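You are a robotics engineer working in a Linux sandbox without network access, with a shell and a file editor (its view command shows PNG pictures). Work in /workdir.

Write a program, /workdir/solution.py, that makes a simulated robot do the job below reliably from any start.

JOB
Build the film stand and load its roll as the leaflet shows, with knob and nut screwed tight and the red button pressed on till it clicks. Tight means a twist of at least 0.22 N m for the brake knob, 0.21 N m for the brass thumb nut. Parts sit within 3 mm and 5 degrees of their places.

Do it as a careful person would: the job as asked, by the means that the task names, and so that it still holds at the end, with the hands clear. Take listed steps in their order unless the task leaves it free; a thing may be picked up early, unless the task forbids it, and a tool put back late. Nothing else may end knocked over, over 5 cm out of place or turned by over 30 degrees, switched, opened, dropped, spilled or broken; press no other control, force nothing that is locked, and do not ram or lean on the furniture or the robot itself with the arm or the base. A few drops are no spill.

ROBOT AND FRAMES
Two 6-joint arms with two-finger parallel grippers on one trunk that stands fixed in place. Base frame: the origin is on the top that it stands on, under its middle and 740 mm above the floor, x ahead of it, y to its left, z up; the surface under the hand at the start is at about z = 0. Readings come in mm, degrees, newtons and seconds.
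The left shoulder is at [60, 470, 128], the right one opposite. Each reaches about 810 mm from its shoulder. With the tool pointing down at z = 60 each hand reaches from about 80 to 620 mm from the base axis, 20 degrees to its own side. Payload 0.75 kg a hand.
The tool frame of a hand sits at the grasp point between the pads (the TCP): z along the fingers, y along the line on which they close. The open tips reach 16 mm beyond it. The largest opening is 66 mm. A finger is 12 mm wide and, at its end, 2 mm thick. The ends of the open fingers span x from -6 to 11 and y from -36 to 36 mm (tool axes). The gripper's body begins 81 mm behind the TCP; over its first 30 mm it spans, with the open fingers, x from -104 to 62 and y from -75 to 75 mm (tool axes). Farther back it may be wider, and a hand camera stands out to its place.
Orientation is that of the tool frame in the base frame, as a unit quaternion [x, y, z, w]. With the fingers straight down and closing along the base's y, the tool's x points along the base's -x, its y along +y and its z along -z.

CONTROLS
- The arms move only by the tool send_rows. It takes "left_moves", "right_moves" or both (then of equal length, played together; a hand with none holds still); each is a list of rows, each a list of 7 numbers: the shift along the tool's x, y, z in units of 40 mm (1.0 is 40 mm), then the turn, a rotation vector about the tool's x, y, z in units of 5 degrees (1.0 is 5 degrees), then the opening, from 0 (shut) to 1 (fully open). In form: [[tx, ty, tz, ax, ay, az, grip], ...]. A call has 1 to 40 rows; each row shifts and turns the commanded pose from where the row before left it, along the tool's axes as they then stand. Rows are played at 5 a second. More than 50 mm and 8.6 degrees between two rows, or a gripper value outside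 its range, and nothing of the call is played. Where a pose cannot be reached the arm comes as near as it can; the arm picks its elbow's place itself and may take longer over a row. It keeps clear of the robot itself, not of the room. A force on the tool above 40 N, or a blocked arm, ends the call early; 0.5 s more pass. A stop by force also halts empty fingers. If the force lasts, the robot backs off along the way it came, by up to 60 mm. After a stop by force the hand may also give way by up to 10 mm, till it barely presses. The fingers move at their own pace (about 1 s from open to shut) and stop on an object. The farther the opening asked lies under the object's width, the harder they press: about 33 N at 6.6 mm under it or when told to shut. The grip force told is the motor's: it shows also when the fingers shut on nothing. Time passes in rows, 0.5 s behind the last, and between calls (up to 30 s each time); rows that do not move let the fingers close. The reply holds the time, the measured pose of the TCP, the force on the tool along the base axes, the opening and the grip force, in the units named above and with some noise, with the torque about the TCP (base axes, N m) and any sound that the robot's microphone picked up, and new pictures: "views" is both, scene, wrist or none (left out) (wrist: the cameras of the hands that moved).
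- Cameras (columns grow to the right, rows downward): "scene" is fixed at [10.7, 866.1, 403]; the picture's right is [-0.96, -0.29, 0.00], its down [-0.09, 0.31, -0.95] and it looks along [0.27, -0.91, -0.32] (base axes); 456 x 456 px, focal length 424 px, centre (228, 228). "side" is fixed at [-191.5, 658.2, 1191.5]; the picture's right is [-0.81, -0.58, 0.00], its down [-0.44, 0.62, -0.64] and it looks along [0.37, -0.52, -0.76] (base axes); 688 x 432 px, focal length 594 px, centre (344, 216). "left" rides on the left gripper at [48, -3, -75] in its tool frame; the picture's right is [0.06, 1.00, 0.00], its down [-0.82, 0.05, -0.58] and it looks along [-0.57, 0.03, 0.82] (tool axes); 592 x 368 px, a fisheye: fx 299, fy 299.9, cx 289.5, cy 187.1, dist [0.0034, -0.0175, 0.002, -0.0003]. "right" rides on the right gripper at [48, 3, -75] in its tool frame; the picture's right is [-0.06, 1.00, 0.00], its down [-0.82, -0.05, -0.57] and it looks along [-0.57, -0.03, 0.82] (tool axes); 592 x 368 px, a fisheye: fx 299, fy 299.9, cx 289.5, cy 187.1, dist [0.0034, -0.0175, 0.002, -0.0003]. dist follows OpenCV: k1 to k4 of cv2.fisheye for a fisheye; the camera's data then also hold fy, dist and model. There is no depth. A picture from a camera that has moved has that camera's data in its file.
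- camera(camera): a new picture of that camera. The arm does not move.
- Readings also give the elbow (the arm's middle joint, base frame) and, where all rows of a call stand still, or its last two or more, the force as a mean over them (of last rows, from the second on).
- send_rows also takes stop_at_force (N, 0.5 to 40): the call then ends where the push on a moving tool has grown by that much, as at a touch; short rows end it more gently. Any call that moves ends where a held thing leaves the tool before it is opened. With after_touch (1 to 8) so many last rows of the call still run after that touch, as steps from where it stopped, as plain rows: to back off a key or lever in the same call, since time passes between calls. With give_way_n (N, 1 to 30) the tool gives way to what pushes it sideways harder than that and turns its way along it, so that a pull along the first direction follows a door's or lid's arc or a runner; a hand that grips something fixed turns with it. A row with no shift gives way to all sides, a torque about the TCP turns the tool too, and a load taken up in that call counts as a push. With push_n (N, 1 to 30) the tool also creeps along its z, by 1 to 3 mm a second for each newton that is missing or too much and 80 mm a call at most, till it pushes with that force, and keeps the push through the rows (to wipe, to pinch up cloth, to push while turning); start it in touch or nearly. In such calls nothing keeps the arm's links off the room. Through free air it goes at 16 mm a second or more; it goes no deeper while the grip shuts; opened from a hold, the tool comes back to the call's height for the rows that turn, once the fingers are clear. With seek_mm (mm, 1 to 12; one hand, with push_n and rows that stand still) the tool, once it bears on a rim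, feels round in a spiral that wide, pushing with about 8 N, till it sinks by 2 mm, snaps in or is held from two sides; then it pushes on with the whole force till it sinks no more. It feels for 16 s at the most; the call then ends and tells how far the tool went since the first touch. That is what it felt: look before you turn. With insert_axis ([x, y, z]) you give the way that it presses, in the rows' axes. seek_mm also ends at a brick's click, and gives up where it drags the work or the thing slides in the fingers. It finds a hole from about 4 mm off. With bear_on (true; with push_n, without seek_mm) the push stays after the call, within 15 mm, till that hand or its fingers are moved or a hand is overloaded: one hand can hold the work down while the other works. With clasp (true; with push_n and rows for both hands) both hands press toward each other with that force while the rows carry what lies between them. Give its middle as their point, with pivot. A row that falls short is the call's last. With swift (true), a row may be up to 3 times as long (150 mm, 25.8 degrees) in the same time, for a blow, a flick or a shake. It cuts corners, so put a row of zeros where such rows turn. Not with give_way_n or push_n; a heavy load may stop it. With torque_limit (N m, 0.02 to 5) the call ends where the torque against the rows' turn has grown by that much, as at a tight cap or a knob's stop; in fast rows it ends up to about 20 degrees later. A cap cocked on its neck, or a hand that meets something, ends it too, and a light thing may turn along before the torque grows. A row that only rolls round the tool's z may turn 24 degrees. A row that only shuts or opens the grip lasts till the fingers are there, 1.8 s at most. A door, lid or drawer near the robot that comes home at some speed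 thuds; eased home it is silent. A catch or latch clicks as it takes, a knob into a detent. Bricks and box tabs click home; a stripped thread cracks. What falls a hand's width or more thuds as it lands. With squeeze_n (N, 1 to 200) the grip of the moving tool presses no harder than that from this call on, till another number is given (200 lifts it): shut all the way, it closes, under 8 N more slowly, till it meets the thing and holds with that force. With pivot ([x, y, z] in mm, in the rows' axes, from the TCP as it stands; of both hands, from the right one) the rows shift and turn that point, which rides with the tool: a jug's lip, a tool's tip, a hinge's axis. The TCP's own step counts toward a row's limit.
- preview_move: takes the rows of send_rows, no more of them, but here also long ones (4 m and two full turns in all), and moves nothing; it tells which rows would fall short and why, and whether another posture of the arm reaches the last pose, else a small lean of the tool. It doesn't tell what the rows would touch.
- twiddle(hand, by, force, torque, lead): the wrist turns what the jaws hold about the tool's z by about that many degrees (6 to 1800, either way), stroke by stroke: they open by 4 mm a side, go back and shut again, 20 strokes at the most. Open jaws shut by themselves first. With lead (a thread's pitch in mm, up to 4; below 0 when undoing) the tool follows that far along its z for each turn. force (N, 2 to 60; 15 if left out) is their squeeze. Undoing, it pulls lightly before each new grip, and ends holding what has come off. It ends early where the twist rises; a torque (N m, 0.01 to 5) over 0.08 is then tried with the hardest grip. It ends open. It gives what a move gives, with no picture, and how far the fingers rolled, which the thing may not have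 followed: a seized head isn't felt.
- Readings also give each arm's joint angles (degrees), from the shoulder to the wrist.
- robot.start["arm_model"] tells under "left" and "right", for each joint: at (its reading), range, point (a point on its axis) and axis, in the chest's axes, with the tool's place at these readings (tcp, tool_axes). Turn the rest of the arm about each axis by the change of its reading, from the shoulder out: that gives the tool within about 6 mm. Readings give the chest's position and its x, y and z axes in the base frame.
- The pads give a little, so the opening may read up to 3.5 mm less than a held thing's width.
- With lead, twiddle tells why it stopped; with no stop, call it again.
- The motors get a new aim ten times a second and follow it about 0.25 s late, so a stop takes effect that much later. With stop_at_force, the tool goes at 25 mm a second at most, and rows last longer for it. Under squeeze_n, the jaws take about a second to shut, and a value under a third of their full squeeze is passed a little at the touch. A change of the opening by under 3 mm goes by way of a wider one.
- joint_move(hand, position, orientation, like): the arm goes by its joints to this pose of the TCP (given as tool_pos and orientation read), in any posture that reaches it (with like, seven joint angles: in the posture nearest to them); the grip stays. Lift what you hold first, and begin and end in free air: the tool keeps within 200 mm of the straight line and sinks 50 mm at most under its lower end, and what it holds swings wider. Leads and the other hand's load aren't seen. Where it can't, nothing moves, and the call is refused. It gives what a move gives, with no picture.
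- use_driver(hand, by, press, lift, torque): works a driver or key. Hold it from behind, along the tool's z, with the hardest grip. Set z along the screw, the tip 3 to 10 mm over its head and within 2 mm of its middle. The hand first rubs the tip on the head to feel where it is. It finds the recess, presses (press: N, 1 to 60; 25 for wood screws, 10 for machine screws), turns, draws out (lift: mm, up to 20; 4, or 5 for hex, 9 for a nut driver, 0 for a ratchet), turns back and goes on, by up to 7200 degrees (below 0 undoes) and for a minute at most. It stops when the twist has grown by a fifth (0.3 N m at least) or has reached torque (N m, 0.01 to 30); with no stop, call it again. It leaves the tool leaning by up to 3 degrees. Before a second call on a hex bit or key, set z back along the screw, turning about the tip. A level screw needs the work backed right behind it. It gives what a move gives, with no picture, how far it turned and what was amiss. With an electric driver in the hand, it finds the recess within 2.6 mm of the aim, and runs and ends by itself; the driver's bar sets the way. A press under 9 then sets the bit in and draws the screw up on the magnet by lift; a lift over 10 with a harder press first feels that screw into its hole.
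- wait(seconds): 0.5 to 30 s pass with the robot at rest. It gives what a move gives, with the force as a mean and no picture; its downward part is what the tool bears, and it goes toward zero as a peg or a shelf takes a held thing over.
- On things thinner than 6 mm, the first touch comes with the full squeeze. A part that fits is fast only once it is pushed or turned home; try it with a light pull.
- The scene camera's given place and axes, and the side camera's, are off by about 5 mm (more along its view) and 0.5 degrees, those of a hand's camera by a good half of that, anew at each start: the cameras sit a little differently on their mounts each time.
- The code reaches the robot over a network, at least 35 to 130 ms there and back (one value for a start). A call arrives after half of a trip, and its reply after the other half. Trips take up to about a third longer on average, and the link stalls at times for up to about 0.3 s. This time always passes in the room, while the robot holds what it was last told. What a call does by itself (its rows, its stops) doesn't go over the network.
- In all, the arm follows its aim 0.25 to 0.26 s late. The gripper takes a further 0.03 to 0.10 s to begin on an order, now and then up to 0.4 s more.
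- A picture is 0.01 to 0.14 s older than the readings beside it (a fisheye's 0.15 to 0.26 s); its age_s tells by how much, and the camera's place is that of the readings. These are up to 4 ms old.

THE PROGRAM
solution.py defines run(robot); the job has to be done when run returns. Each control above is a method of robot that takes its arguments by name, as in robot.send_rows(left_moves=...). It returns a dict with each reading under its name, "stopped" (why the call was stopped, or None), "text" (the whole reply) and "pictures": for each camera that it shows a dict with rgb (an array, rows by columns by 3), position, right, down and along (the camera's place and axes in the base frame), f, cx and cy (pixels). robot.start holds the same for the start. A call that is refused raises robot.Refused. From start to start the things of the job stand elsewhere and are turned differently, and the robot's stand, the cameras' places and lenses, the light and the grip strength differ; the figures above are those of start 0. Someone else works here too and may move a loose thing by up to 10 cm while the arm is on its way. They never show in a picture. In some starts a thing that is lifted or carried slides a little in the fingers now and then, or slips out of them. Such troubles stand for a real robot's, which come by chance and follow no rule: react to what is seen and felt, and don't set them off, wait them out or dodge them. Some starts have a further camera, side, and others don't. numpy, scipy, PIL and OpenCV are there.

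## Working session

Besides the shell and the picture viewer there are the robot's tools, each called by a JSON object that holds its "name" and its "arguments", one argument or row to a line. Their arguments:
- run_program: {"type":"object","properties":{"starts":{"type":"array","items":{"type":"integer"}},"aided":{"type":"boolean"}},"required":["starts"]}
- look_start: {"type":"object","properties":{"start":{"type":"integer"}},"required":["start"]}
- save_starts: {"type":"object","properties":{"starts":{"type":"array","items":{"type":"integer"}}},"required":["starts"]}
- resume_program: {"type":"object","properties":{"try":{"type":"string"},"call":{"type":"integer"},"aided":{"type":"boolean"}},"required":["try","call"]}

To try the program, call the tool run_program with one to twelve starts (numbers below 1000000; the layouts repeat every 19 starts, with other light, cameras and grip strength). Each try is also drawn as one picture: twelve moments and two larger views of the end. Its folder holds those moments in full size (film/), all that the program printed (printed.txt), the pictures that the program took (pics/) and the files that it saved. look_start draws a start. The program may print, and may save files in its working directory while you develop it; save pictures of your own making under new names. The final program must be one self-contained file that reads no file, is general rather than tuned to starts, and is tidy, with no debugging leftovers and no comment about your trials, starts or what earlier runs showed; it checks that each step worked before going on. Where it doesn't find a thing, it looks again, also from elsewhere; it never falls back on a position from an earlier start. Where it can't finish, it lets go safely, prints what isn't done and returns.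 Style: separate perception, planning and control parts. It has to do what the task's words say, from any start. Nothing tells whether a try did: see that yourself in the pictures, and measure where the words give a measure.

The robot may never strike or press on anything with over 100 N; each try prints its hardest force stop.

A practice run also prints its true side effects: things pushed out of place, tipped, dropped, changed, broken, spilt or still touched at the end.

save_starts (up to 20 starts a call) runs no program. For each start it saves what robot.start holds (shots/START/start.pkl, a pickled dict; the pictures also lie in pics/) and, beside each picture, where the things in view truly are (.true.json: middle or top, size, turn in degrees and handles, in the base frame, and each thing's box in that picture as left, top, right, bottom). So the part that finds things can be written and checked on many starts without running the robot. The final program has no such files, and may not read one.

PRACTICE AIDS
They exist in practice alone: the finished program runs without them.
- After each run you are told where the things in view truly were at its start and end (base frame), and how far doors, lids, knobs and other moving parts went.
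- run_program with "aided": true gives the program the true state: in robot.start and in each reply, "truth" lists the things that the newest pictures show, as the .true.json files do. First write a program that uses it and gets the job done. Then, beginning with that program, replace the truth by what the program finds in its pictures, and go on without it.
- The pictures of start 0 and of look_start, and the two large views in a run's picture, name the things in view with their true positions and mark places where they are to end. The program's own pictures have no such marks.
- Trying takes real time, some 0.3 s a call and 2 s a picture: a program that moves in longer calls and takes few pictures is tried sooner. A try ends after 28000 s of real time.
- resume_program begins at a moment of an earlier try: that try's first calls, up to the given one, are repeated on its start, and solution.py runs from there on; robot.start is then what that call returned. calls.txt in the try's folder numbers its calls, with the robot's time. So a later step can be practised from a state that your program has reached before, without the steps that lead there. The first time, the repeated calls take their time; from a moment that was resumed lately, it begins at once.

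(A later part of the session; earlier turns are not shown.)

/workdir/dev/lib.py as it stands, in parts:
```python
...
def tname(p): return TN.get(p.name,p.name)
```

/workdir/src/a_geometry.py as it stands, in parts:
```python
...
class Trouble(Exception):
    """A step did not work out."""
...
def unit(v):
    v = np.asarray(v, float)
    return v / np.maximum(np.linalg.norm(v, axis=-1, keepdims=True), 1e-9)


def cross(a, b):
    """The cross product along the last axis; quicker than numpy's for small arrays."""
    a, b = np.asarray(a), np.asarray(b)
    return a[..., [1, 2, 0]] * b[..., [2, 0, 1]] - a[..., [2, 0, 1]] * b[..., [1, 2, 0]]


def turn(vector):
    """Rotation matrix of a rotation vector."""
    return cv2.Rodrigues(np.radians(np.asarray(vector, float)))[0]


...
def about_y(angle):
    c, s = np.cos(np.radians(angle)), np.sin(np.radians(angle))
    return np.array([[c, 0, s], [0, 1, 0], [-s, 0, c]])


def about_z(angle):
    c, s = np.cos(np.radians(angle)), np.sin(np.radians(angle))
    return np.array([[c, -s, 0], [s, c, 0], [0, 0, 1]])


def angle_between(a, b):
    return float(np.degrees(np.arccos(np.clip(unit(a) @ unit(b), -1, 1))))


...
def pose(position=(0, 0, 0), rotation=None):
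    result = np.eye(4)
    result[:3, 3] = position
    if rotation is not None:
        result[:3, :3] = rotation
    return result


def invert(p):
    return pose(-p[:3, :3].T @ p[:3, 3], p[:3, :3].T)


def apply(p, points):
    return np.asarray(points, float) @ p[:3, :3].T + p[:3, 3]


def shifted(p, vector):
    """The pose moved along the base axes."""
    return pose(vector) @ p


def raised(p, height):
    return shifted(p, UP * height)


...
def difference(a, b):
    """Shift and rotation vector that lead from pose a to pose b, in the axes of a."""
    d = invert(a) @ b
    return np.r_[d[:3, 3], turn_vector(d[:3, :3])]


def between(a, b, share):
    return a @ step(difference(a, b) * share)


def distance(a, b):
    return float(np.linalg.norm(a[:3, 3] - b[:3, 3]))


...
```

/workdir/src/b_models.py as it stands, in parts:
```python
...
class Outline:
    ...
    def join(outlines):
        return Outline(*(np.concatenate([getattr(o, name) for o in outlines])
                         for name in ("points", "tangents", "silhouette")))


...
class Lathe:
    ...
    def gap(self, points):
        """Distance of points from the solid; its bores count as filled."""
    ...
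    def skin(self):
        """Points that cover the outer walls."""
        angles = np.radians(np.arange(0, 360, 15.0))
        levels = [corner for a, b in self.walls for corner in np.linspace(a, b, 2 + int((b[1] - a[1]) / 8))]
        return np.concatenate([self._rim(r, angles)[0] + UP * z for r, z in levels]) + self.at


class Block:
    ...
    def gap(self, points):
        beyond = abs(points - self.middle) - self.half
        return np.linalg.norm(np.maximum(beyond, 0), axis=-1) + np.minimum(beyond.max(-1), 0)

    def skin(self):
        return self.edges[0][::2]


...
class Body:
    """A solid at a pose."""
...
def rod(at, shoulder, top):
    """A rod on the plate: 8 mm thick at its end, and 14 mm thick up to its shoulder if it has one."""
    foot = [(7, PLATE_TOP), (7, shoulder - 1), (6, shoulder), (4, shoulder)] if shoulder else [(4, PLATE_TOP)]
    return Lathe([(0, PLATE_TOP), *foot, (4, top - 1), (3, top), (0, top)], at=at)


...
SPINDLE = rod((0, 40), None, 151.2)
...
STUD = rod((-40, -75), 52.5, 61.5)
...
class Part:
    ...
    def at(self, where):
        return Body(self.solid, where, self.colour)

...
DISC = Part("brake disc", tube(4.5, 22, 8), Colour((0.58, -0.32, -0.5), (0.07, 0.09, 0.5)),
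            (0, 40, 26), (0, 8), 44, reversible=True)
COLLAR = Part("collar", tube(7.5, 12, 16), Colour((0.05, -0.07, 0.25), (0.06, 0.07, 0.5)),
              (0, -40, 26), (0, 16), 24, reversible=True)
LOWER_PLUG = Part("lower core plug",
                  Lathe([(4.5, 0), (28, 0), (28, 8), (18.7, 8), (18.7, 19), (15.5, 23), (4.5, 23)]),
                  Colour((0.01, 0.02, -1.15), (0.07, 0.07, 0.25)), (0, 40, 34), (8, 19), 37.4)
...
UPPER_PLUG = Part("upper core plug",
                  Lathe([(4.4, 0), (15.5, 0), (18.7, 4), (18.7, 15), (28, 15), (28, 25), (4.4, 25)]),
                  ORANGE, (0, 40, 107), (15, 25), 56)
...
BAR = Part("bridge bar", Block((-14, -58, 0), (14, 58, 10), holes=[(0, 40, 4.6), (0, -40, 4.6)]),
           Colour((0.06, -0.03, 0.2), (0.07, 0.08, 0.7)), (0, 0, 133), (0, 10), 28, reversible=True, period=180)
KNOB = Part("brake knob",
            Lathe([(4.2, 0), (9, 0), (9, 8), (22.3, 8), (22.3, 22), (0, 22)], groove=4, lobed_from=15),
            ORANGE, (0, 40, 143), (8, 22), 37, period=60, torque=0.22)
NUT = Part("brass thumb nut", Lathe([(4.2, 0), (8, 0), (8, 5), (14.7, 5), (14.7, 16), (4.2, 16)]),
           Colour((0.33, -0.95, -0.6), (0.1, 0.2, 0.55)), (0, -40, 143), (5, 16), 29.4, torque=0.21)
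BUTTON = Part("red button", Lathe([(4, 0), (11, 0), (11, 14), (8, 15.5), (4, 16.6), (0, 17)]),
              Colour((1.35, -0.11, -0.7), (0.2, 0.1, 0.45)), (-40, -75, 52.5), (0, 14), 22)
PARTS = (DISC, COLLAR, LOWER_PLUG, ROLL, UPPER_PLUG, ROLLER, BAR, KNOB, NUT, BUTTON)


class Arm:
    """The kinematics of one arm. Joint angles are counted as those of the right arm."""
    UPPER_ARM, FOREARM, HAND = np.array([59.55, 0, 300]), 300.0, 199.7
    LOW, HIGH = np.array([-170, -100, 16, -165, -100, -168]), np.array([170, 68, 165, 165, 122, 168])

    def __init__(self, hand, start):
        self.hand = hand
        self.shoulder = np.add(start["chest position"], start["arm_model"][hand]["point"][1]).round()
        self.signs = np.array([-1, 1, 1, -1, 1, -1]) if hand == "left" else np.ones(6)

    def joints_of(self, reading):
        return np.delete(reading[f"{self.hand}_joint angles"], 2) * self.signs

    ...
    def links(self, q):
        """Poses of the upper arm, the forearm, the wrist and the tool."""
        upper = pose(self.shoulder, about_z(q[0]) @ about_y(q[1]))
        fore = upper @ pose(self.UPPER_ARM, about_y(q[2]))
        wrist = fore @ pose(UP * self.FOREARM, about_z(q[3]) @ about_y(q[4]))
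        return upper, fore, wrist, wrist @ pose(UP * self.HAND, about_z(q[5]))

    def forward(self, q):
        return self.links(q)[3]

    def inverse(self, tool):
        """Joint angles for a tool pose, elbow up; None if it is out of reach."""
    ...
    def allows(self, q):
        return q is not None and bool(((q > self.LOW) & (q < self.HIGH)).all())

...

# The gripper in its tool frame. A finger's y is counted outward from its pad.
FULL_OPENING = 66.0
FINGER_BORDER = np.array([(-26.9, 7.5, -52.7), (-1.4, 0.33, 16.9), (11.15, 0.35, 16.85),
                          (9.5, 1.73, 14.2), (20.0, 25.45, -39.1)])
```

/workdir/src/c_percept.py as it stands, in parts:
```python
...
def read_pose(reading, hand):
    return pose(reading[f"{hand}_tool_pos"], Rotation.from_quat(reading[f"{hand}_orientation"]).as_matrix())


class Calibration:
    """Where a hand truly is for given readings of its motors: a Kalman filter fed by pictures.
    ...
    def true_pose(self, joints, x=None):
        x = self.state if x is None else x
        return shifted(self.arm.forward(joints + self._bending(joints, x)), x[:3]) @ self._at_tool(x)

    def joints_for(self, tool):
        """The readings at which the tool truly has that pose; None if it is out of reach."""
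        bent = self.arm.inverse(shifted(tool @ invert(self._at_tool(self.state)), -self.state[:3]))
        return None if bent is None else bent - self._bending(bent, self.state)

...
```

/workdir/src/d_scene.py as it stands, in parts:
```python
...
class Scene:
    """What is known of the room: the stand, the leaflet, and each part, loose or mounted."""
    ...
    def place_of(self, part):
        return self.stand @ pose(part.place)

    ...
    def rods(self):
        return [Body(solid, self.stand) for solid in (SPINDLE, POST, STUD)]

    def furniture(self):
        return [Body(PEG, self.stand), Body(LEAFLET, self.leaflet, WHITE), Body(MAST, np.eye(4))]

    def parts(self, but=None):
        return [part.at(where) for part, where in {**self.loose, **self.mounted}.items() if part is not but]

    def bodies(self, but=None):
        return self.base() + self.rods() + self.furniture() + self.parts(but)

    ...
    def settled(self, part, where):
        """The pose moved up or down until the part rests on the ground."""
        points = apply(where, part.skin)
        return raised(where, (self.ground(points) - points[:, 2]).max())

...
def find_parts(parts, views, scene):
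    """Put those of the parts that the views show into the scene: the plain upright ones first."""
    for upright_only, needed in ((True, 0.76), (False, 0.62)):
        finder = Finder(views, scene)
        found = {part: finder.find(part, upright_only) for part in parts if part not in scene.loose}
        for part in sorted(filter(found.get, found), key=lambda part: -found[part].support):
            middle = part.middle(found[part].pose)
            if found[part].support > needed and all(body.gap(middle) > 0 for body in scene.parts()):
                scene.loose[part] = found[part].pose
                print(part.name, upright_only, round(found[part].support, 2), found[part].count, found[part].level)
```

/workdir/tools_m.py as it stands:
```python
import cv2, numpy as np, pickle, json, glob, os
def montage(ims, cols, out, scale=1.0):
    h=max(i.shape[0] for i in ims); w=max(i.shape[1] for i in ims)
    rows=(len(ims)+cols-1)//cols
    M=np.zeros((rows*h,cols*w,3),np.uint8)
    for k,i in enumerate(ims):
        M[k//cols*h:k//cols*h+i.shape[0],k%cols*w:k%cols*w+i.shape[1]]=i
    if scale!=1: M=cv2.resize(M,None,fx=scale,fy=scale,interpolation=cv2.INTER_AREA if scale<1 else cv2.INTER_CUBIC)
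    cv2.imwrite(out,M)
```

```bash
cd /workdir && python3 - <<'E'
import re
p='src/b_models.py';s=open(p).read()
s=s.replace("LOW, HIGH = np.array([-170, -100, 16, -165, -100, -168])","LOW, HIGH = np.array([-170, -100, 20, -165, 12, -168])")
s=s[:s.index('# The gripper in its tool frame')]+'''# The gripper in its tool frame. A finger's y is counted outward from its pad.
FULL_OPENING, FINGER_TIP = 66.0, 16.5
FINGERS_DOWN = np.diag([-1.0, 1.0, -1.0])
FINGER_BORDER = np.array([(-26.9, 7.5, -52.7), (-1.4, 0.33, 16.9), (11.15, 0.35, 16.85),
                          (9.5, 1.73, 14.2), (20.0, 25.45, -39.1)])
FINGER_SECTIONS = np.array([(-81, -28, 32, 42), (-45, -28, 32, 42), (-26, -17, 17.5, 20), (-12, -12, 15.5, 13),
                            (0, -7, 14, 7.7), (FINGER_TIP, -1.5, 11, 2)])
HOUSING = [((-62, -75, -111), (62, 75, -81)), ((34, -22, -100), (66, 22, -68)),
           ((-104, -25, -125), (-62, 25, -81)), ((-60, -45, -200), (45, 45, -111))]


def finger_section(z):
    """Least x, greatest x and thickness of a finger at that z."""
    return [np.interp(z, FINGER_SECTIONS[:, 0], FINGER_SECTIONS[:, k]) for k in (1, 2, 3)]


def box_surface(low, high, spacing):
    """Points on the faces of a box; on its border, if it is flat."""
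    ticks = [np.linspace(a, b, 1 + int(np.ceil((b - a) / spacing))) for a, b in zip(low, high)]
    points = np.stack(np.meshgrid(*ticks), -1).reshape(-1, 3)
    return points[(((points == low) | (points == high)) & np.less(low, high)).any(1)]


@functools.cache
def gripper_surface(opening):
    """Points on the gripper, and the room that each has to keep: the more, the farther from the tips."""
    layers = []
    for z in (FINGER_TIP, 12, 6, 0, -6, -12, -19, -26, -35, -45, -57, -69):
        back, front, thickness = finger_section(z)
        layers.append(box_surface((back, opening / 2, z), (front, opening / 2 + thickness, z), 6.5 - z / 12))
    finger = np.concatenate(layers)
    points = np.concatenate([finger, finger * [1, -1, 1], *(box_surface(*box, 14 if box[0][2] > -150 else 24)
                                                            for box in HOUSING)])
    return points, 1 + 0.055 * (FINGER_TIP - points[:, 2])
'''
open(p,'w').write(s)
p='src/d_scene.py';s=open(p).read()
s=s.replace('''                print(part.name, upright_only, round(found[part].support, 2), found[part].count, found[part].level)\n''','')
open(p,'w').write(s)
E
cat > src/e_plan.py <<'E'


# ======================================================================================
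# Planning
# ======================================================================================

class Room:
    """The bodies round a hand, and the table under them."""
    PLENTY = 12.0

    def __init__(self, bodies, table=True):
        self.table = table
        self.boxes = [(body, body.skin().min(0), body.skin().max(0)) for body in bodies]

    def clearance(self, points, needed):
        """The least room that is left over round the points, up to PLENTY."""
        least = min(self.PLENTY, (points[:, 2] - needed).min() if self.table else np.inf)
        reach = needed[:, None] + self.PLENTY
        below, above = points - reach, points + reach
        lowest, highest = below.min(0), above.max(0)
        for body, low, high in self.boxes:
            if least < 0:
                break
            if (highest > low).all() and (lowest < high).all():
                near = ((above > low) & (below < high)).all(1)
                if near.any():
                    least = min(least, (body.gap(points[near]) - needed[near]).min())
        return least


@dataclass
class Load:
    """A part in the fingers: its pose in the tool's frame, and its width between the pads."""
    part: Part
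    pose: np.ndarray
    width: float

    def body(self, tool):
        return self.part.at(tool @ self.pose)

    def tool_for(self, where):
        return where @ invert(self.pose)

    def opening(self, play):
        return min(FULL_OPENING, round(self.width + 2 * play))


@dataclass
class Choice:
    """A pose for a part, what it costs, and how far above it the fingers have to let go."""
    cost: float
    where: np.ndarray
    drop: float = 0.0


@dataclass
class Plan:
    """Which hand takes a part and how; and where it is set down on the way, if it has to be."""
    cost: float
    side: str
    load: Load
    tool: np.ndarray
    stopover: np.ndarray = None


@functools.cache
def loads_of(part, coaxial):
    """The ways of holding a part, as (cost, load, spins that give the same hold), the best first.

    A coaxial hold has the part on the axis about which the wrist rolls.
    """
    low, high = part.band
    line = UP * np.arange(low + 0.25, high, 0.5)[:, None]
    pad_point = np.array([0 if coaxial else 4.5, 0, 8])
    pitches = (0, 12, 24, 36, 48, 60, 75, 90) + (() if part.reversible else (110, 135, 155, 180))
    pitches = (0, 2, 4) if coaxial else pitches
    sides = [(90 if part is BAR else 0, part.width, 0.0)] + [(30, 43.0, 1.0)] * (part is KNOB and not coaxial)
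    spins = tuple(np.arange(0, 360, part.period or 15))
    found = []
    for pitch, height, (spin, width, cost) in itertools.product(
            {sign * pitch for pitch in pitches for sign in (1, -1)},
            np.arange(low - 6, high + 6, max(1.5, (high - low) / 8)), sides):
        tool = pose(UP * height, about_z(spin) @ about_y(-pitch) @ FINGERS_DOWN) @ pose(-pad_point)
        load = Load(part, invert(tool), width)
        x, _, z = apply(load.pose, line).T
        back, front, _ = finger_section(z)
        contact = 0.5 * ((z < FINGER_TIP - 0.5) & (z > -20) & (x > back) & (x < front)).sum()
        if contact > 4.5 and load.body(np.eye(4)).gap(gripper_surface(2 * part.radius + 2 if part.period else width + 2)[0]).min() > 0.9:
            lever = abs(height - part.height / 2) * (0.01 + abs(np.sin(np.radians(pitch))) / 40)
            found.append((cost + 8 / contact + lever + abs(pitch) / (2.5 if coaxial else 30), load, spins))
    return sorted(found, key=lambda entry: entry[0])


def strain(joints):
    """How awkward a posture is: the arm stretched, or the wrist straight or wound up."""
    return max(0, 50 - joints[2]) / 20 + max(0, 40 - joints[4]) / 15 + (joints[3] / 90) ** 2 + (joints[5] / 150) ** 2


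def entry_height(part):
    """How far above its place a part has to be to pass over the end of its rod."""
    return (STUD if part is BUTTON else SPINDLE).skin()[:, 2].max() - part.place[2]


class Planner:
    """Finds holds, postures and routes in the scene, for handling one part."""
    HOVER, PICK_PLAY, RELEASE_PLAY, LONGEST_DROP, CRUISING_HEIGHT = 55.0, 8.0, 5.0, 36.0, 115.0

    def __init__(self, scene, calibrations, part=None):
        self.scene, self.calibrations, self.part = scene, calibrations, part
        self.room = Room(scene.bodies(but=part))
        self.surroundings = Room(scene.furniture() + scene.rods() + scene.parts(but=part), table=False)

    def posture(self, side, tool):
        joints = self.calibrations[side].joints_for(tool)
        return joints if self.calibrations[side].arm.allows(joints) else None

    def _surface(self, side, joints, tool, opening):
        """Points on the gripper and in the forearm, and the room that each needs."""
        points, needed = gripper_surface(opening)
        forearm = apply(self.calibrations[side].arm.links(joints)[1], UP * np.linspace(0, Arm.FOREARM, 7)[:, None])
        return np.concatenate([apply(tool, points), forearm]), np.r_[needed, np.full(7, 55.0)]

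    def _cost(self, side, tools, opening, rooms=()):
        """The cost of passing through the tool poses; None if one is out of reach or not clear."""
        postures = []
        for tool in tools:
            postures.append(self.posture(side, tool))
            if postures[-1] is None:
                return None
        surfaces = []
        for joints, tool in zip(postures, tools):
            surfaces.append(self._surface(side, joints, tool, opening))
            if any(room.clearance(*surfaces[-1]) < 0 for room in (self.room, *rooms)):
                return None
        return max(map(strain, postures)) + (1 - self.surroundings.clearance(*surfaces[0]) / Room.PLENTY) ** 2

    def hover_over(self, tool):
        """The pose from which the hand looks at a part and goes in to take it."""
        return tool @ pose(-UP * self.HOVER)

    def pick(self, side, load, spins, where):
        """The best turn of a lying part's frame for taking it with that hold."""
        itself, choices = Room([self.part.at(where)], table=False), []
        for spin in spins:
            turned = where @ pose(rotation=about_z(spin))
            tool = load.tool_for(turned)
            if tool[2, 2] < -0.45:
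                way = [tool, between(tool, self.hover_over(tool), 0.4), self.hover_over(tool), raised(tool, 40)]
                cost = self._cost(side, way, load.opening(self.PICK_PLAY), [itself])
                if cost is not None:
                    choices.append(Choice(cost + 2 * abs(tool[2, 1]), turned))
        return min(choices, key=lambda choice: choice.cost, default=None)

    def mount(self, side, load, spins):
        """The best turn of the part for putting it on its rod."""
        choices, entry = [], entry_height(self.part)
        for spin in spins:
            where = self.scene.place_of(self.part) @ pose(rotation=about_z(spin))
            tool, opening = load.tool_for(where), load.opening(self.RELEASE_PLAY)
            top = raised(tool, entry + (4 if self.part.torque else 14))
            if self.posture(side, top) is None:
                continue
            drops = np.arange(0, self.LONGEST_DROP + 1, 3) if self.part in SLIDING_PARTS else [0]
            drop = next((d for d in drops if self._cost(side, [raised(tool, d)], opening) is not None), None)
            if drop is not None:
                cost = self._cost(side, [*(raised(tool, h) for h in np.arange(drop, entry, 25)), top], opening)
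                if cost is not None:
                    choices.append(Choice(cost + drop / 40, where, drop))
        return min(choices, key=lambda choice: choice.cost, default=None)

    def set_down(self, side, load, spot, tilt):
        """The best pose for setting the part down at a spot, leaning by the tilt toward the hand's side."""
        choices, lean = [], load.pose[2, :3] * [1, 1, 0]
        axis = cross(UP, unit(lean)) if np.linalg.norm(lean) > 0.05 else load.pose[1, :3]
        for yaw in range(0, 360, 15):
            middle = pose(spot, about_z(yaw) @ turn(axis * tilt))
            where = self.scene.settled(self.part, middle @ invert(self.part.to_middle))
            tool = load.tool_for(raised(where, 1))
            cost = self._cost(side, [tool, raised(tool, 40), self.hover_over(tool)], load.opening(self.RELEASE_PLAY))
            if cost is not None:
                choices.append(Choice(cost, where))
        return min(choices, key=lambda choice: choice.cost, default=None)

    def _frames(self, where):
        """The part's frame turned so that its y is level, and upside down as well where that is the same."""
        if not self.part.period and abs(where[2, 2]) < 0.999:
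            where = where @ pose(rotation=about_z(np.degrees(np.arctan2(where[2, 1], where[2, 0]))))
        return [where] + [where @ pose(UP * self.part.height, about_y(180))] * int(self.part.reversible and where[2, 2] < 0.7)

    def _picks(self, where, coaxial, sides):
        """The ways of taking the part, by the cost of their holds."""
        for (cost, load, spins), side, frame in itertools.product(loads_of(self.part, coaxial), sides, self._frames(where)):
            yield cost, side, load, spins, functools.partial(self.pick, side, load, spins, frame)

    def direct(self, where, sides=HANDS):
        """The best plan that takes the part from where it lies onto its rod in one hold."""
        best = None
        for cost, side, load, spins, find_pick in self._picks(where, bool(self.part.torque), sides):
            if best and cost + 0.8 > best.cost:
                break
            pick = find_pick()
            mount = pick and self.mount(side, load, spins)
            if mount and (not best or cost + pick.cost + mount.cost < best.cost):
                best = Plan(cost + pick.cost + mount.cost, side, load, load.tool_for(pick.where))
        return best
E
python3 - <<'E'
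p='/workdir/src/b_models.py';s=open(p).read()
s=s.replace("KNOB, NUT, BUTTON)\n","KNOB, NUT, BUTTON)\nSLIDING_PARTS = (DISC, COLLAR, LOWER_PLUG, UPPER_PLUG)\n")
open(p,'w').write(s)
E
cat > tmp/t21.py <<'E'
exec(open('dev/lib.py').read())
L=pickle.load(open('tmp/layouts.pkl','rb'));st=pickle.load(open('shots/0/start.pkl','rb'))
for s in (0,6,13,18):
  for n,t in L[s].items():
    if t['tilt'] or 'bar' in n: print(s,t)
t=time.time()
for p in PARTS: 
    l=loads_of(p,False);print(p.name,len(l),len(loads_of(p,True)),time.time()-t)
E
python3 tmp/t21.py
```

```text
0 {'name': 'upper core plug', 'centre': [418.0, -349.0, 20.0], 'size': [56.0, 56.0, 25.0], 'yaw': 176.0, 'tilt': 51, 'foot_top_z': [-15.0, 54.0], 'box': [-19, 96, 12, 145]}
0 {'name': 'bridge bar', 'centre': [156.0, -21.0, 5.0], 'size': [116.0, 28.0, 10.0], 'yaw': -59.0, 'tilt': 0, 'foot_top_z': [0.0, 10.0], 'box': [148, -146, 285, -87]}
0 {'name': 'brake knob', 'centre': [445.0, 342.0, 13.0], 'size': [42.0, 36.0, 22.0], 'yaw': -145.0, 'tilt': 11, 'foot_top_z': [-4.0, 29.0], 'box': [479, 148, 506, 175]}
6 {'name': 'bridge bar', 'centre': [126.0, 69.0, 16.0], 'size': [116.0, 28.0, 10.0], 'yaw': -151.0, 'tilt': 11, 'foot_top_z': [0.0, 32.0], 'box': [248, -146, 314, -106]}
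13 {'name': 'guide roller', 'centre': [621.0, 386.0, 14.0], 'size': [28.0, 28.0, 88.0], 'yaw': -6.0, 'tilt': 90, 'foot_top_z': [-1.0, 29.0]}
13 {'name': 'bridge bar', 'centre': [255.0, 160.0, 17.0], 'size': [116.0, 28.0, 10.0], 'yaw': -19.0, 'tilt': 0, 'foot_top_z': [12.0, 22.0], 'box': [380, -23, 488, 105]}
13 {'name': 'brake knob', 'centre': [218.0, 213.0, 18.0], 'size': [42.0, 36.0, 22.0], 'yaw': -78.0, 'tilt': 90, 'foot_top_z': [-9.0, 46.0], 'box': [459, 5, 506, 42]}
18 {'name': 'brake disc', 'centre': [276.0, 337.0, 13.0], 'size': [44.0, 44.0, 8.0], 'yaw': -22.0, 'tilt': 26, 'foot_top_z': [-3.0, 29.0], 'box': [476, 14, 517, 65]}
18 {'name': 'upper core plug', 'centre': [378.0, -346.0, 18.0], 'size': [56.0, 56.0, 25.0], 'yaw': -113.0, 'tilt': 27, 'foot_top_z': [-9.0, 45.0], 'box': [-21, 79, 8, 126]}
18 {'name': 'bridge bar', 'centre': [260.0, 83.0, 17.0], 'size': [116.0, 28.0, 10.0], 'yaw': 75.0, 'tilt': 0, 'foot_top_z': [12.0, 22.0], 'box': [188, -58, 328, 14]}
18 {'name': 'brake knob', 'centre': [372.0, 349.0, 18.0], 'size': [42.0, 36.0, 22.0], 'yaw': -52.0, 'tilt': 90, 'foot_top_z': [-9.0, 46.0], 'box': [465, 104, 500, 139]}
brake disc 179 60 0.020627498626708984
collar 196 65 0.04176139831542969
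lower core plug 38 15 0.09383773803710938
film roll 138 48 0.12118101119995117
upper core plug 304 65 0.17095446586608887
guide roller 124 40 0.18660974502563477
bridge bar 199 65 0.21621489524841309
brake knob 620 70 0.30400776863098145
brass thumb nut 322 70 0.35160303115844727
red button 310 70 0.40077805519104004
```

```bash
cd /workdir && cat >> src/e_plan.py <<'E'

    def _free_spots(self):
        """Spots on the board with room round them, those that both hands reach well first."""
        spots = apply(self.scene.stand, np.mgrid[-135:91:25, -290:291:29, 30:31].reshape(3, -1).T)
        plate = Body(PLATE, self.scene.stand)
        gaps = np.min([body.gap(spots - UP * 15) for body in (plate, *self.scene.furniture(), *self.scene.parts(self.part))], 0)
        spots = spots[gaps > max(self.part.radius, self.part.height / 2) + 25]
        spots = spots[np.argsort(np.linalg.norm((spots[:, :2] - (210, 0)) * (1, 0.8), axis=1))]
        chosen = []
        for spot in spots:
            if all(np.linalg.norm(spot - other) > 45 for other in chosen):
                chosen.append(spot)
        return chosen

    def by_stopover(self, where):
        """A plan that sets the part down where it can be taken anew: upright, or as nearly so as it can be."""
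        spots = list(itertools.islice((spot for spot in self._free_spots()[:14]
                                       if self.direct(self.scene.settled(self.part, pose(spot)))), 5))
        picks = [(cost, side, load, functools.cache(find_pick)) for cost, side, load, _, find_pick in self._picks(where, False, HANDS)]
        leaning = angle_between(where[:3, 2], UP)
        for tilt in [0] + [tilt for tilt in (30, 60, 90) if tilt < leaning - 35]:
            best = None
            for cost, side, load, find_pick in picks:
                if best and cost + 0.8 > best.cost:
                    break
                if angle_between(load.pose[2, :3], -UP) - tilt < 55 and (pick := find_pick()):
                    down = next(filter(None, (self.set_down(side, load, spot, tilt) for spot in spots)), None)
                    if down and (not best or cost + pick.cost + down.cost < best.cost):
                        best = Plan(cost + pick.cost + down.cost, side, load, load.tool_for(pick.where), down.where)
            if best:
                return best
        return None

    def _lifted(self, arm, joints, height):
        """The posture with the tool that much higher, drawn toward the shoulder if it has to be."""
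        tool = raised(arm.forward(joints), height)
        inward = unit((arm.shoulder - tool[:3, 3]) * [1, 1, 0])
        postures = (arm.inverse(shifted(tool, inward * pull)) for pull in range(0, height + 1, 15))
        return next(filter(arm.allows, postures), None) if height else joints

    def _is_clear(self, side, start, end, opening, load, room_to_spare, lowest):
        arm = self.calibrations[side].arm
        span = difference(arm.forward(start), arm.forward(end))
        for joints in np.linspace(start, end, 2 + int(np.linalg.norm(span[:3]) / 15 + abs(end - start).max() / 8)):
            tool = self.calibrations[side].true_pose(joints)
            points, needed = self._surface(side, joints, tool, opening)
            if load:
                points, needed = np.concatenate([points, load.body(tool).skin()]), np.r_[needed, np.ones(len(load.part.skin))]
            if points[:, 2].min() < lowest or self.room.clearance(points, needed) < room_to_spare:
                return False
        return True

    def route(self, side, start, end, opening, load):
        """Postures that lead from one to the other: up, across and down."""
        arm = self.calibrations[side].arm
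        is_clear = functools.partial(self._is_clear, side, opening=opening, load=load)
        lowest = self.CRUISING_HEIGHT if distance(arm.forward(start), arm.forward(end)) > 70 else 0

        @functools.cache
        def above(k, height):
            foot = (start, end)[k]
            top = self._lifted(arm, foot, height)
            return top if top is not None and (not height or is_clear((3 * foot + top) / 4, top, room_to_spare=-2, lowest=0)) else None

        for heights in sorted(itertools.product((0, 25, 50, 80, 120, 170, 230), repeat=2), key=sum):
            first, second = above(0, heights[0]), above(1, heights[1])
            if first is not None and second is not None and is_clear(first, second, room_to_spare=7, lowest=lowest):
                return [first, second, end]
        raise Trouble("there is no clear route")
E
cat > dev/layouts.py <<'E'
L=pickle.load(open('tmp/layouts.pkl','rb'));st=pickle.load(open('shots/0/start.pkl','rb'))
def layout(s):
    T=L[s];c=T['film stand base']['centre'][:2] if 'film stand base' in T else {1:(303,0),7:(403,0)}[s]
    sc=Scene(pose([*c,0]))
    for p in PARTS:
        t=T[tname(p)];m=np.array(t['centre']);R=about_z(t['yaw']+(90 if p is BAR else 0))
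        if t['tilt']:
            loc=m[:2]-c;d={(1,0):abs(loc[0]-130),(-1,0):abs(loc[0]+170),(0,1):abs(loc[1]-330),(0,-1):abs(loc[1]+330)}
            o=np.array([*min(d,key=d.get),0.])
            if t['tilt'] in(90,51): o=about_z(t['yaw'])@[0,1,0]
            R=turn(cross(UP,o)*t['tilt'])@R
        w=pose(m,R)@invert(p.to_middle)
        sc.loose[p]=w if t['tilt'] else sc.settled(p,w)
    return sc
E
cat > tmp/t21.py <<'E'
exec(open('dev/lib.py').read());exec(open('dev/layouts.py').read())
cal={h:Calibration(Arm(h,st)) for h in HANDS}
def desc(pl,plan):
    l=plan.load;b=np.degrees(np.arctan2(l.pose[0,2],-l.pose[2,2]));o='%s c%.1f b%d h%.0f'%(plan.side[0],plan.cost,round(b),apply(invert(l.pose),[4.5,0,8])[2])
    if plan.stopover is not None: return o+' STOP(%d,%d,t%d)'%(*plan.stopover[:2,3],angle_between(plan.stopover[:3,2],UP))
    m=pl.mount(plan.side,l,loads_of(pl.part,False)[0][2]);return o+' d%d'%m.drop
for s in map(int,sys.argv[1:]):
    sc=layout(s);out=[];t0=time.time()
    for p in PARTS:
        t=time.time();o=p.name.split()[-1][:5]+':'
        for k in range(3):
            pl=Planner(sc,cal,p);plan=pl.direct(sc.loose[p]) or pl.by_stopover(sc.loose[p])
            if not plan: o+=' NONE';break
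            o+=' '+desc(pl,plan)
            if plan.stopover is None: break
            sc.loose[p]=plan.stopover
        out.append(o+(' %.0fs'%(time.time()-t) if time.time()-t>3 else ''));del sc.loose[p];sc.mounted[p]=sc.place_of(p)
    print(s,sc.stand[:2,3],' | '.join(out),'%.0fs'%(time.time()-t0),flush=True)
E
(python3 tmp/t21.py 0 1 2 3 4 5 6 7 8 > tmp/o1.txt 2>&1 & python3 tmp/t21.py 9 10 11 12 13 14 15 16 17 18 > tmp/o2.txt 2>&1; wait; cat tmp/o1.txt tmp/o2.txt)
```

```text
0 [403.   0.] disc: l c4.2 b-24 h12 d24 4s | colla: r c2.8 b-12 h12 d27 4s | plug: l c2.9 b-12 h20 d12 | roll: r c3.6 b48 h34 d0 3s | plug: r c3.0 b-36 h14 d0 | rolle: l c3.6 b-36 h82 d0 3s | bar: r c2.6 b-24 h12 d0 | knob: l c2.7 b0 h14 d0 | nut: r c2.6 b0 h10 d0 | butto: l c2.9 b36 h12 d0 24s
1 [303.   0.] disc: NONE 22s | colla: r c2.1 b0 h12 d33 | plug: l c2.1 b0 h18 d18 | roll: r c2.2 b-12 h43 d0 | plug: l c2.4 b12 h14 d0 | rolle: l c2.2 b-24 h60 d0 | bar: r c2.2 b0 h10 d0 | knob: l c2.5 b0 h16 d0 | nut: r c1.2 b0 h10 d0 | butto: l c2.5 b-24 h11 d0 33s
2 [353. -50.] disc: l c3.9 b-12 h5 d36 6s | colla: r c2.1 b0 h12 d33 | plug: l c3.3 b-12 h20 d12 | roll: r c1.4 b-12 h43 d0 | plug: r c3.5 b36 h20 d0 | rolle: r c0.4 b0 h49 d0 | bar: r c1.5 b0 h10 d0 | knob: r c3.6 b-2 h16 d0 | nut: r c1.2 b0 h10 d0 | butto: l c3.5 b36 h12 d0 18s
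3 [353.   0.] disc: l c3.5 b0 h10 d33 4s | colla: r c2.5 b0 h12 d33 5s | plug: l c3.3 b-24 h20 d6 | roll: r c2.3 b-24 h62 d0 | plug: r c2.6 b-24 h14 d0 | rolle: l c2.5 b-24 h71 d0 | bar: l c2.2 b-12 h5 d0 | knob: l c1.3 b0 h11 d0 | nut: l c1.6 b12 h11 STOP(218,0,t0) r c1.3 b0 h10 d0 7s | butto: l c5.9 b-48 h17 d0 4s 29s
4 [403.   0.] disc: l c4.3 b-24 h12 d24 5s | colla: r c2.9 b-12 h12 d27 4s | plug: l c3.2 b-24 h20 d9 | roll: r c3.6 b48 h34 d0 3s | plug: r c2.9 b-24 h12 d0 4s | rolle: l c3.4 b-36 h82 d0 | bar: l c2.8 b-24 h12 d0 | knob: l c3.6 b0 h14 d0 | nut: r c2.5 b0 h10 d0 | butto: r c2.2 b-12 h13 d0 25s
5 [353.   0.] disc: l c3.5 b0 h10 d33 3s | colla: r c2.5 b0 h12 d33 4s | plug: l c2.6 b0 h18 d18 | roll: r c2.3 b-24 h62 d0 | plug: r c2.5 b-24 h24 d0 | rolle: l c2.5 b-24 h71 d0 | bar: l c2.3 b-12 h12 d0 | knob: l c3.2 b2 h16 d0 | nut: r c1.3 b0 h10 d0 | butto: r c2.2 b-12 h13 d0 18s
6 [303.   0.] disc: l c3.3 b0 h10 d33 | colla: r c2.4 b0 h12 d33 3s | plug: l c2.1 b0 h18 d18 | roll: l c0.7 b-12 h43 d0 | plug: r c2.3 b-12 h14 d0 | rolle: l c2.1 b-24 h60 d0 | bar: l c2.6 b-24 h10 d0 | knob: l c1.3 b0 h11 d0 | nut: r c1.3 b0 h10 d0 | butto: l c2.6 b36 h12 d0 13s
7 [403.   0.] disc: l c4.2 b-24 h12 d24 4s | colla: r c2.9 b-12 h12 d27 4s | plug: l c3.1 b-12 h20 d12 | roll: r c3.9 b-36 h71 d0 4s | plug: l c1.8 b-12 h12 d0 | rolle: r c1.8 b-24 h49 d0 | bar: r c2.8 b-24 h12 d0 | knob: l c2.9 b0 h14 d0 | nut: r c2.5 b0 h10 d0 | butto: r c1.7 b-24 h11 d0 22s
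8 [353.   0.] disc: l c4.4 b-24 h12 d24 6s | colla: r c3.0 b-12 h12 d27 8s | plug: l c2.6 b0 h18 d18 | roll: l c1.8 b-36 h43 d0 | plug: r c2.7 b-24 h14 d0 4s | rolle: l c2.4 b-24 h71 d0 | bar: r c2.7 b-24 h10 d0 | knob: l c1.3 b0 h11 d0 | nut: l c1.6 b12 h11 STOP(218,0,t0) r c1.3 b0 h10 d0 10s | butto: NONE 22s 57s
9 [353.   0.] disc: l c3.5 b0 h10 d33 4s | colla: r c3.8 b-12 h12 d27 6s | plug: l c3.1 b0 h18 d18 | roll: r c2.2 b-24 h62 d0 | plug: r c2.7 b-24 h14 d0 | rolle: r c0.8 b-12 h49 d0 | bar: r c2.7 b-12 h12 d0 | knob: l c1.3 b0 h11 d0 | nut: r c1.3 b0 h10 d0 | butto: l c2.8 b36 h12 d0 3s 22s
10 [353.   0.] disc: l c3.9 b-24 h12 d24 5s | colla: r c2.5 b0 h12 d33 4s | plug: l c3.2 b0 h18 d18 | roll: r c2.3 b-24 h52 d0 | plug: r c2.9 b-24 h14 d0 | rolle: r c0.8 b-12 h49 d0 | bar: r c3.3 b12 h11 d0 | knob: l c1.9 b0 h16 d0 | nut: r c2.7 b0 h10 d0 | butto: l c2.7 b36 h12 d0 20s
11 [303.   0.] disc: l c3.6 b0 h10 d33 4s | colla: r c2.3 b0 h12 d33 3s | plug: l c2.1 b0 h18 d18 | roll: r c2.9 b-48 h43 d0 | plug: r c2.4 b-12 h14 d0 | rolle: l c2.0 b-24 h71 d0 | bar: r c3.6 b-24 h9 d0 | knob: l c1.2 b0 h11 d0 | nut: r c1.6 b0 h12 d0 | butto: l c2.6 b36 h12 d0 16s
12 [403.   0.] disc: l c3.3 b-12 h7 d33 6s | colla: r c2.9 b-12 h12 d27 4s | plug: l c2.9 b-12 h20 d12 | roll: r c3.8 b-36 h71 d0 3s | plug: l c2.8 b-24 h14 d0 4s | rolle: r c3.7 b48 h38 d0 | bar: l c2.8 b-24 h12 d0 | knob: l c2.4 b0 h14 d0 | nut: r c2.5 b0 h10 d0 | butto: l c2.7 b36 h12 d0 25s
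13 [403.   0.] disc: l c3.9 b-24 h12 d24 4s | colla: r c2.8 b-12 h12 d27 4s | plug: l c2.9 b-12 h20 d12 | roll: r c3.2 b48 h43 d0 | plug: r c3.4 b-24 h12 d0 5s | rolle: l c4.6 b-60 h49 d0 | bar: l c3.0 b-24 h12 d0 | knob: l c4.1 b-60 h11 STOP(263,2,t29) r c2.5 b12 h16 STOP(268,0,t0) l c2.4 b0 h14 d0 12s | nut: r c2.5 b0 h10 d0 | butto: r c3.0 b-24 h11 d0 34s
14 [353.   0.] disc: l c3.7 b0 h10 d33 5s | colla: r c3.1 b-12 h12 d27 6s | plug: l c3.0 b0 h18 d18 | roll: r c2.3 b-24 h62 d0 | plug: l c2.2 b-12 h24 d0 | rolle: r c1.3 b0 h38 d0 | bar: l c2.0 b-12 h5 d0 | knob: l c1.3 b0 h11 d0 | nut: r c1.3 b0 h10 d0 | butto: l c2.8 b-24 h11 d0 19s
15 [353.   0.] disc: l c3.4 b0 h9 d36 6s | colla: r c2.5 b0 h12 d33 4s | plug: l c2.6 b0 h18 d18 | roll: r c2.7 b-24 h62 d0 | plug: r c2.8 b-24 h14 d0 3s | rolle: l c2.4 b-24 h71 d0 | bar: l c2.6 b-12 h12 d0 | knob: l c1.3 b0 h11 d0 | nut: r c1.4 b0 h10 d0 | butto: r c2.2 b-12 h13 d0 21s
16 [353.   0.] disc: l c3.5 b0 h10 d33 5s | colla: r c2.5 b0 h12 d33 4s | plug: l c2.6 b0 h18 d18 | roll: r c2.2 b-24 h62 d0 | plug: r c2.7 b-24 h14 d0 3s | rolle: r c1.5 b-12 h38 d0 | bar: l c2.4 b-12 h12 d0 | knob: l c1.3 b0 h11 d0 | nut: r c1.5 b0 h10 d0 | butto: l c2.8 b36 h12 d0 19s
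17 [403.   0.] disc: l c4.4 b-36 h8 d15 4s | colla: r c2.8 b-12 h12 d27 4s | plug: l c2.9 b-12 h20 d12 | roll: r c3.8 b-36 h71 d0 4s | plug: r c2.8 b-36 h14 d0 | rolle: r c3.5 b-48 h49 d0 5s | bar: r c2.6 b-24 h12 d0 | knob: l c2.5 b0 h14 d0 | nut: r c2.6 b0 h10 d0 | butto: l c2.7 b36 h12 d0 25s
18 [403.   0.] disc: l c3.9 b-24 h9 d27 6s | colla: r c2.7 b-12 h12 d27 7s | plug: l c2.9 b-12 h20 d12 | roll: r c3.9 b-36 h71 d0 4s | plug: r c3.2 b-24 h12 d0 5s | rolle: r c1.4 b-12 h49 d0 | bar: l c2.6 b-24 h12 d0 | knob: l c6.0 b-48 h26 STOP(268,0,t0) l c2.4 b0 h14 d0 8s | nut: r c2.5 b0 h10 d0 | butto: l c2.8 b36 h12 d0 3s 38s
```

```bash
cd /workdir && cat > tmp/t22.py <<'E'
exec(open('dev/lib.py').read())
for run in ('006_start11','006_start0','008_start3'):
    log=pickle.load(open(f'runs/{run}/log.pkl','rb'));st=log[0][2]
    for h in HANDS:
        a=Arm(h,st);E=[];Q=[]
        for n,kw,r in log:
            if 'clock' in r:
                E.append(a.forward(a.joints_of(r))[:3,3]-r[h+'_tool_pos']);q=a.inverse(read_pose(r,h));Q.append(q-a.joints_of(r))
        print(run,h,np.mean(E,0),np.std(E,0),np.mean(Q,0),np.std(Q,0))
    C=np.array([r['chest position'] for n,kw,r in log if 'clock' in r]);print(C.mean(0),C.std(0))
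for s in range(0,19,2):
    st=pickle.load(open(f'shots/{s}/start.pkl','rb'));print(s,st['left_tool_pos'],st['right_tool_pos'])
E
python3 tmp/t22.py
```

```text
006_start11 left [-0.12  0.01  0.11] [0.18 0.19 0.23] [-0.01  0.01  0.03  0.02 -0.04 -0.07] [0.06 0.06 0.06 0.07 0.05 0.08]
006_start11 right [-0.11 -0.07 -0.11] [0.2  0.16 0.22] [ 0.04 -0.   -0.02 -0.03 -0.02  0.09] [0.06 0.05 0.04 0.07 0.05 0.08]
[  0.   -0.1 128. ] [0. 0. 0.]
006_start0 left [-0.07  0.05  0.03] [0.18 0.23 0.25] [-0.   -0.02  0.02 -0.   -0.05 -0.03] [0.06 0.05 0.06 0.06 0.07 0.06]
006_start0 right [-0.04  0.02 -0.01] [0.18 0.19 0.24] [ 0.03 -0.01  0.02 -0.04 -0.03  0.07] [0.05 0.05 0.05 0.07 0.06 0.07]
[  0.    0.  128.2] [0. 0. 0.]
008_start3 left [-0.1   0.05 -0.1 ] [0.28 0.24 0.34] [-0.   -0.01  0.01  0.03 -0.05 -0.07] [0.04 0.05 0.07 0.06 0.07 0.06]
008_start3 right [ 0.01  0.22 -0.03] [0.11 0.08 0.08] [ 0.03 -0.07  0.04 -0.09 -0.05  0.07] [0.01 0.03 0.02 0.01 0.03 0.06]
[  0.1   0.  128. ] [0. 0. 0.]
0 [347.8, 57.3, 228.4] [371.8, -321.9, 230.9]
2 [334.0, 113.8, 268.6] [308.9, -171.1, 230.2]
4 [341.6, 86.3, 229.1] [338.4, -244.2, 255.5]
6 [338.6, 97.0, 229.1] [316.1, -155.5, 230.2]
8 [350.9, 36.7, 228.7] [336.4, -247.4, 260.6]
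10 [396.2, 470.7, 269.3] [295.7, -353.1, 276.5]
12 [287.8, 14.7, 228.8] [342.2, -238.7, 253.5]
14 [287.2, 28.6, 269.7] [359.4, -304.8, 264.1]
16 [349.4, 50.4, 228.1] [322.0, -266.6, 280.6]
18 [326.8, 132.1, 229.6] [314.2, -160.8, 284.9]
```

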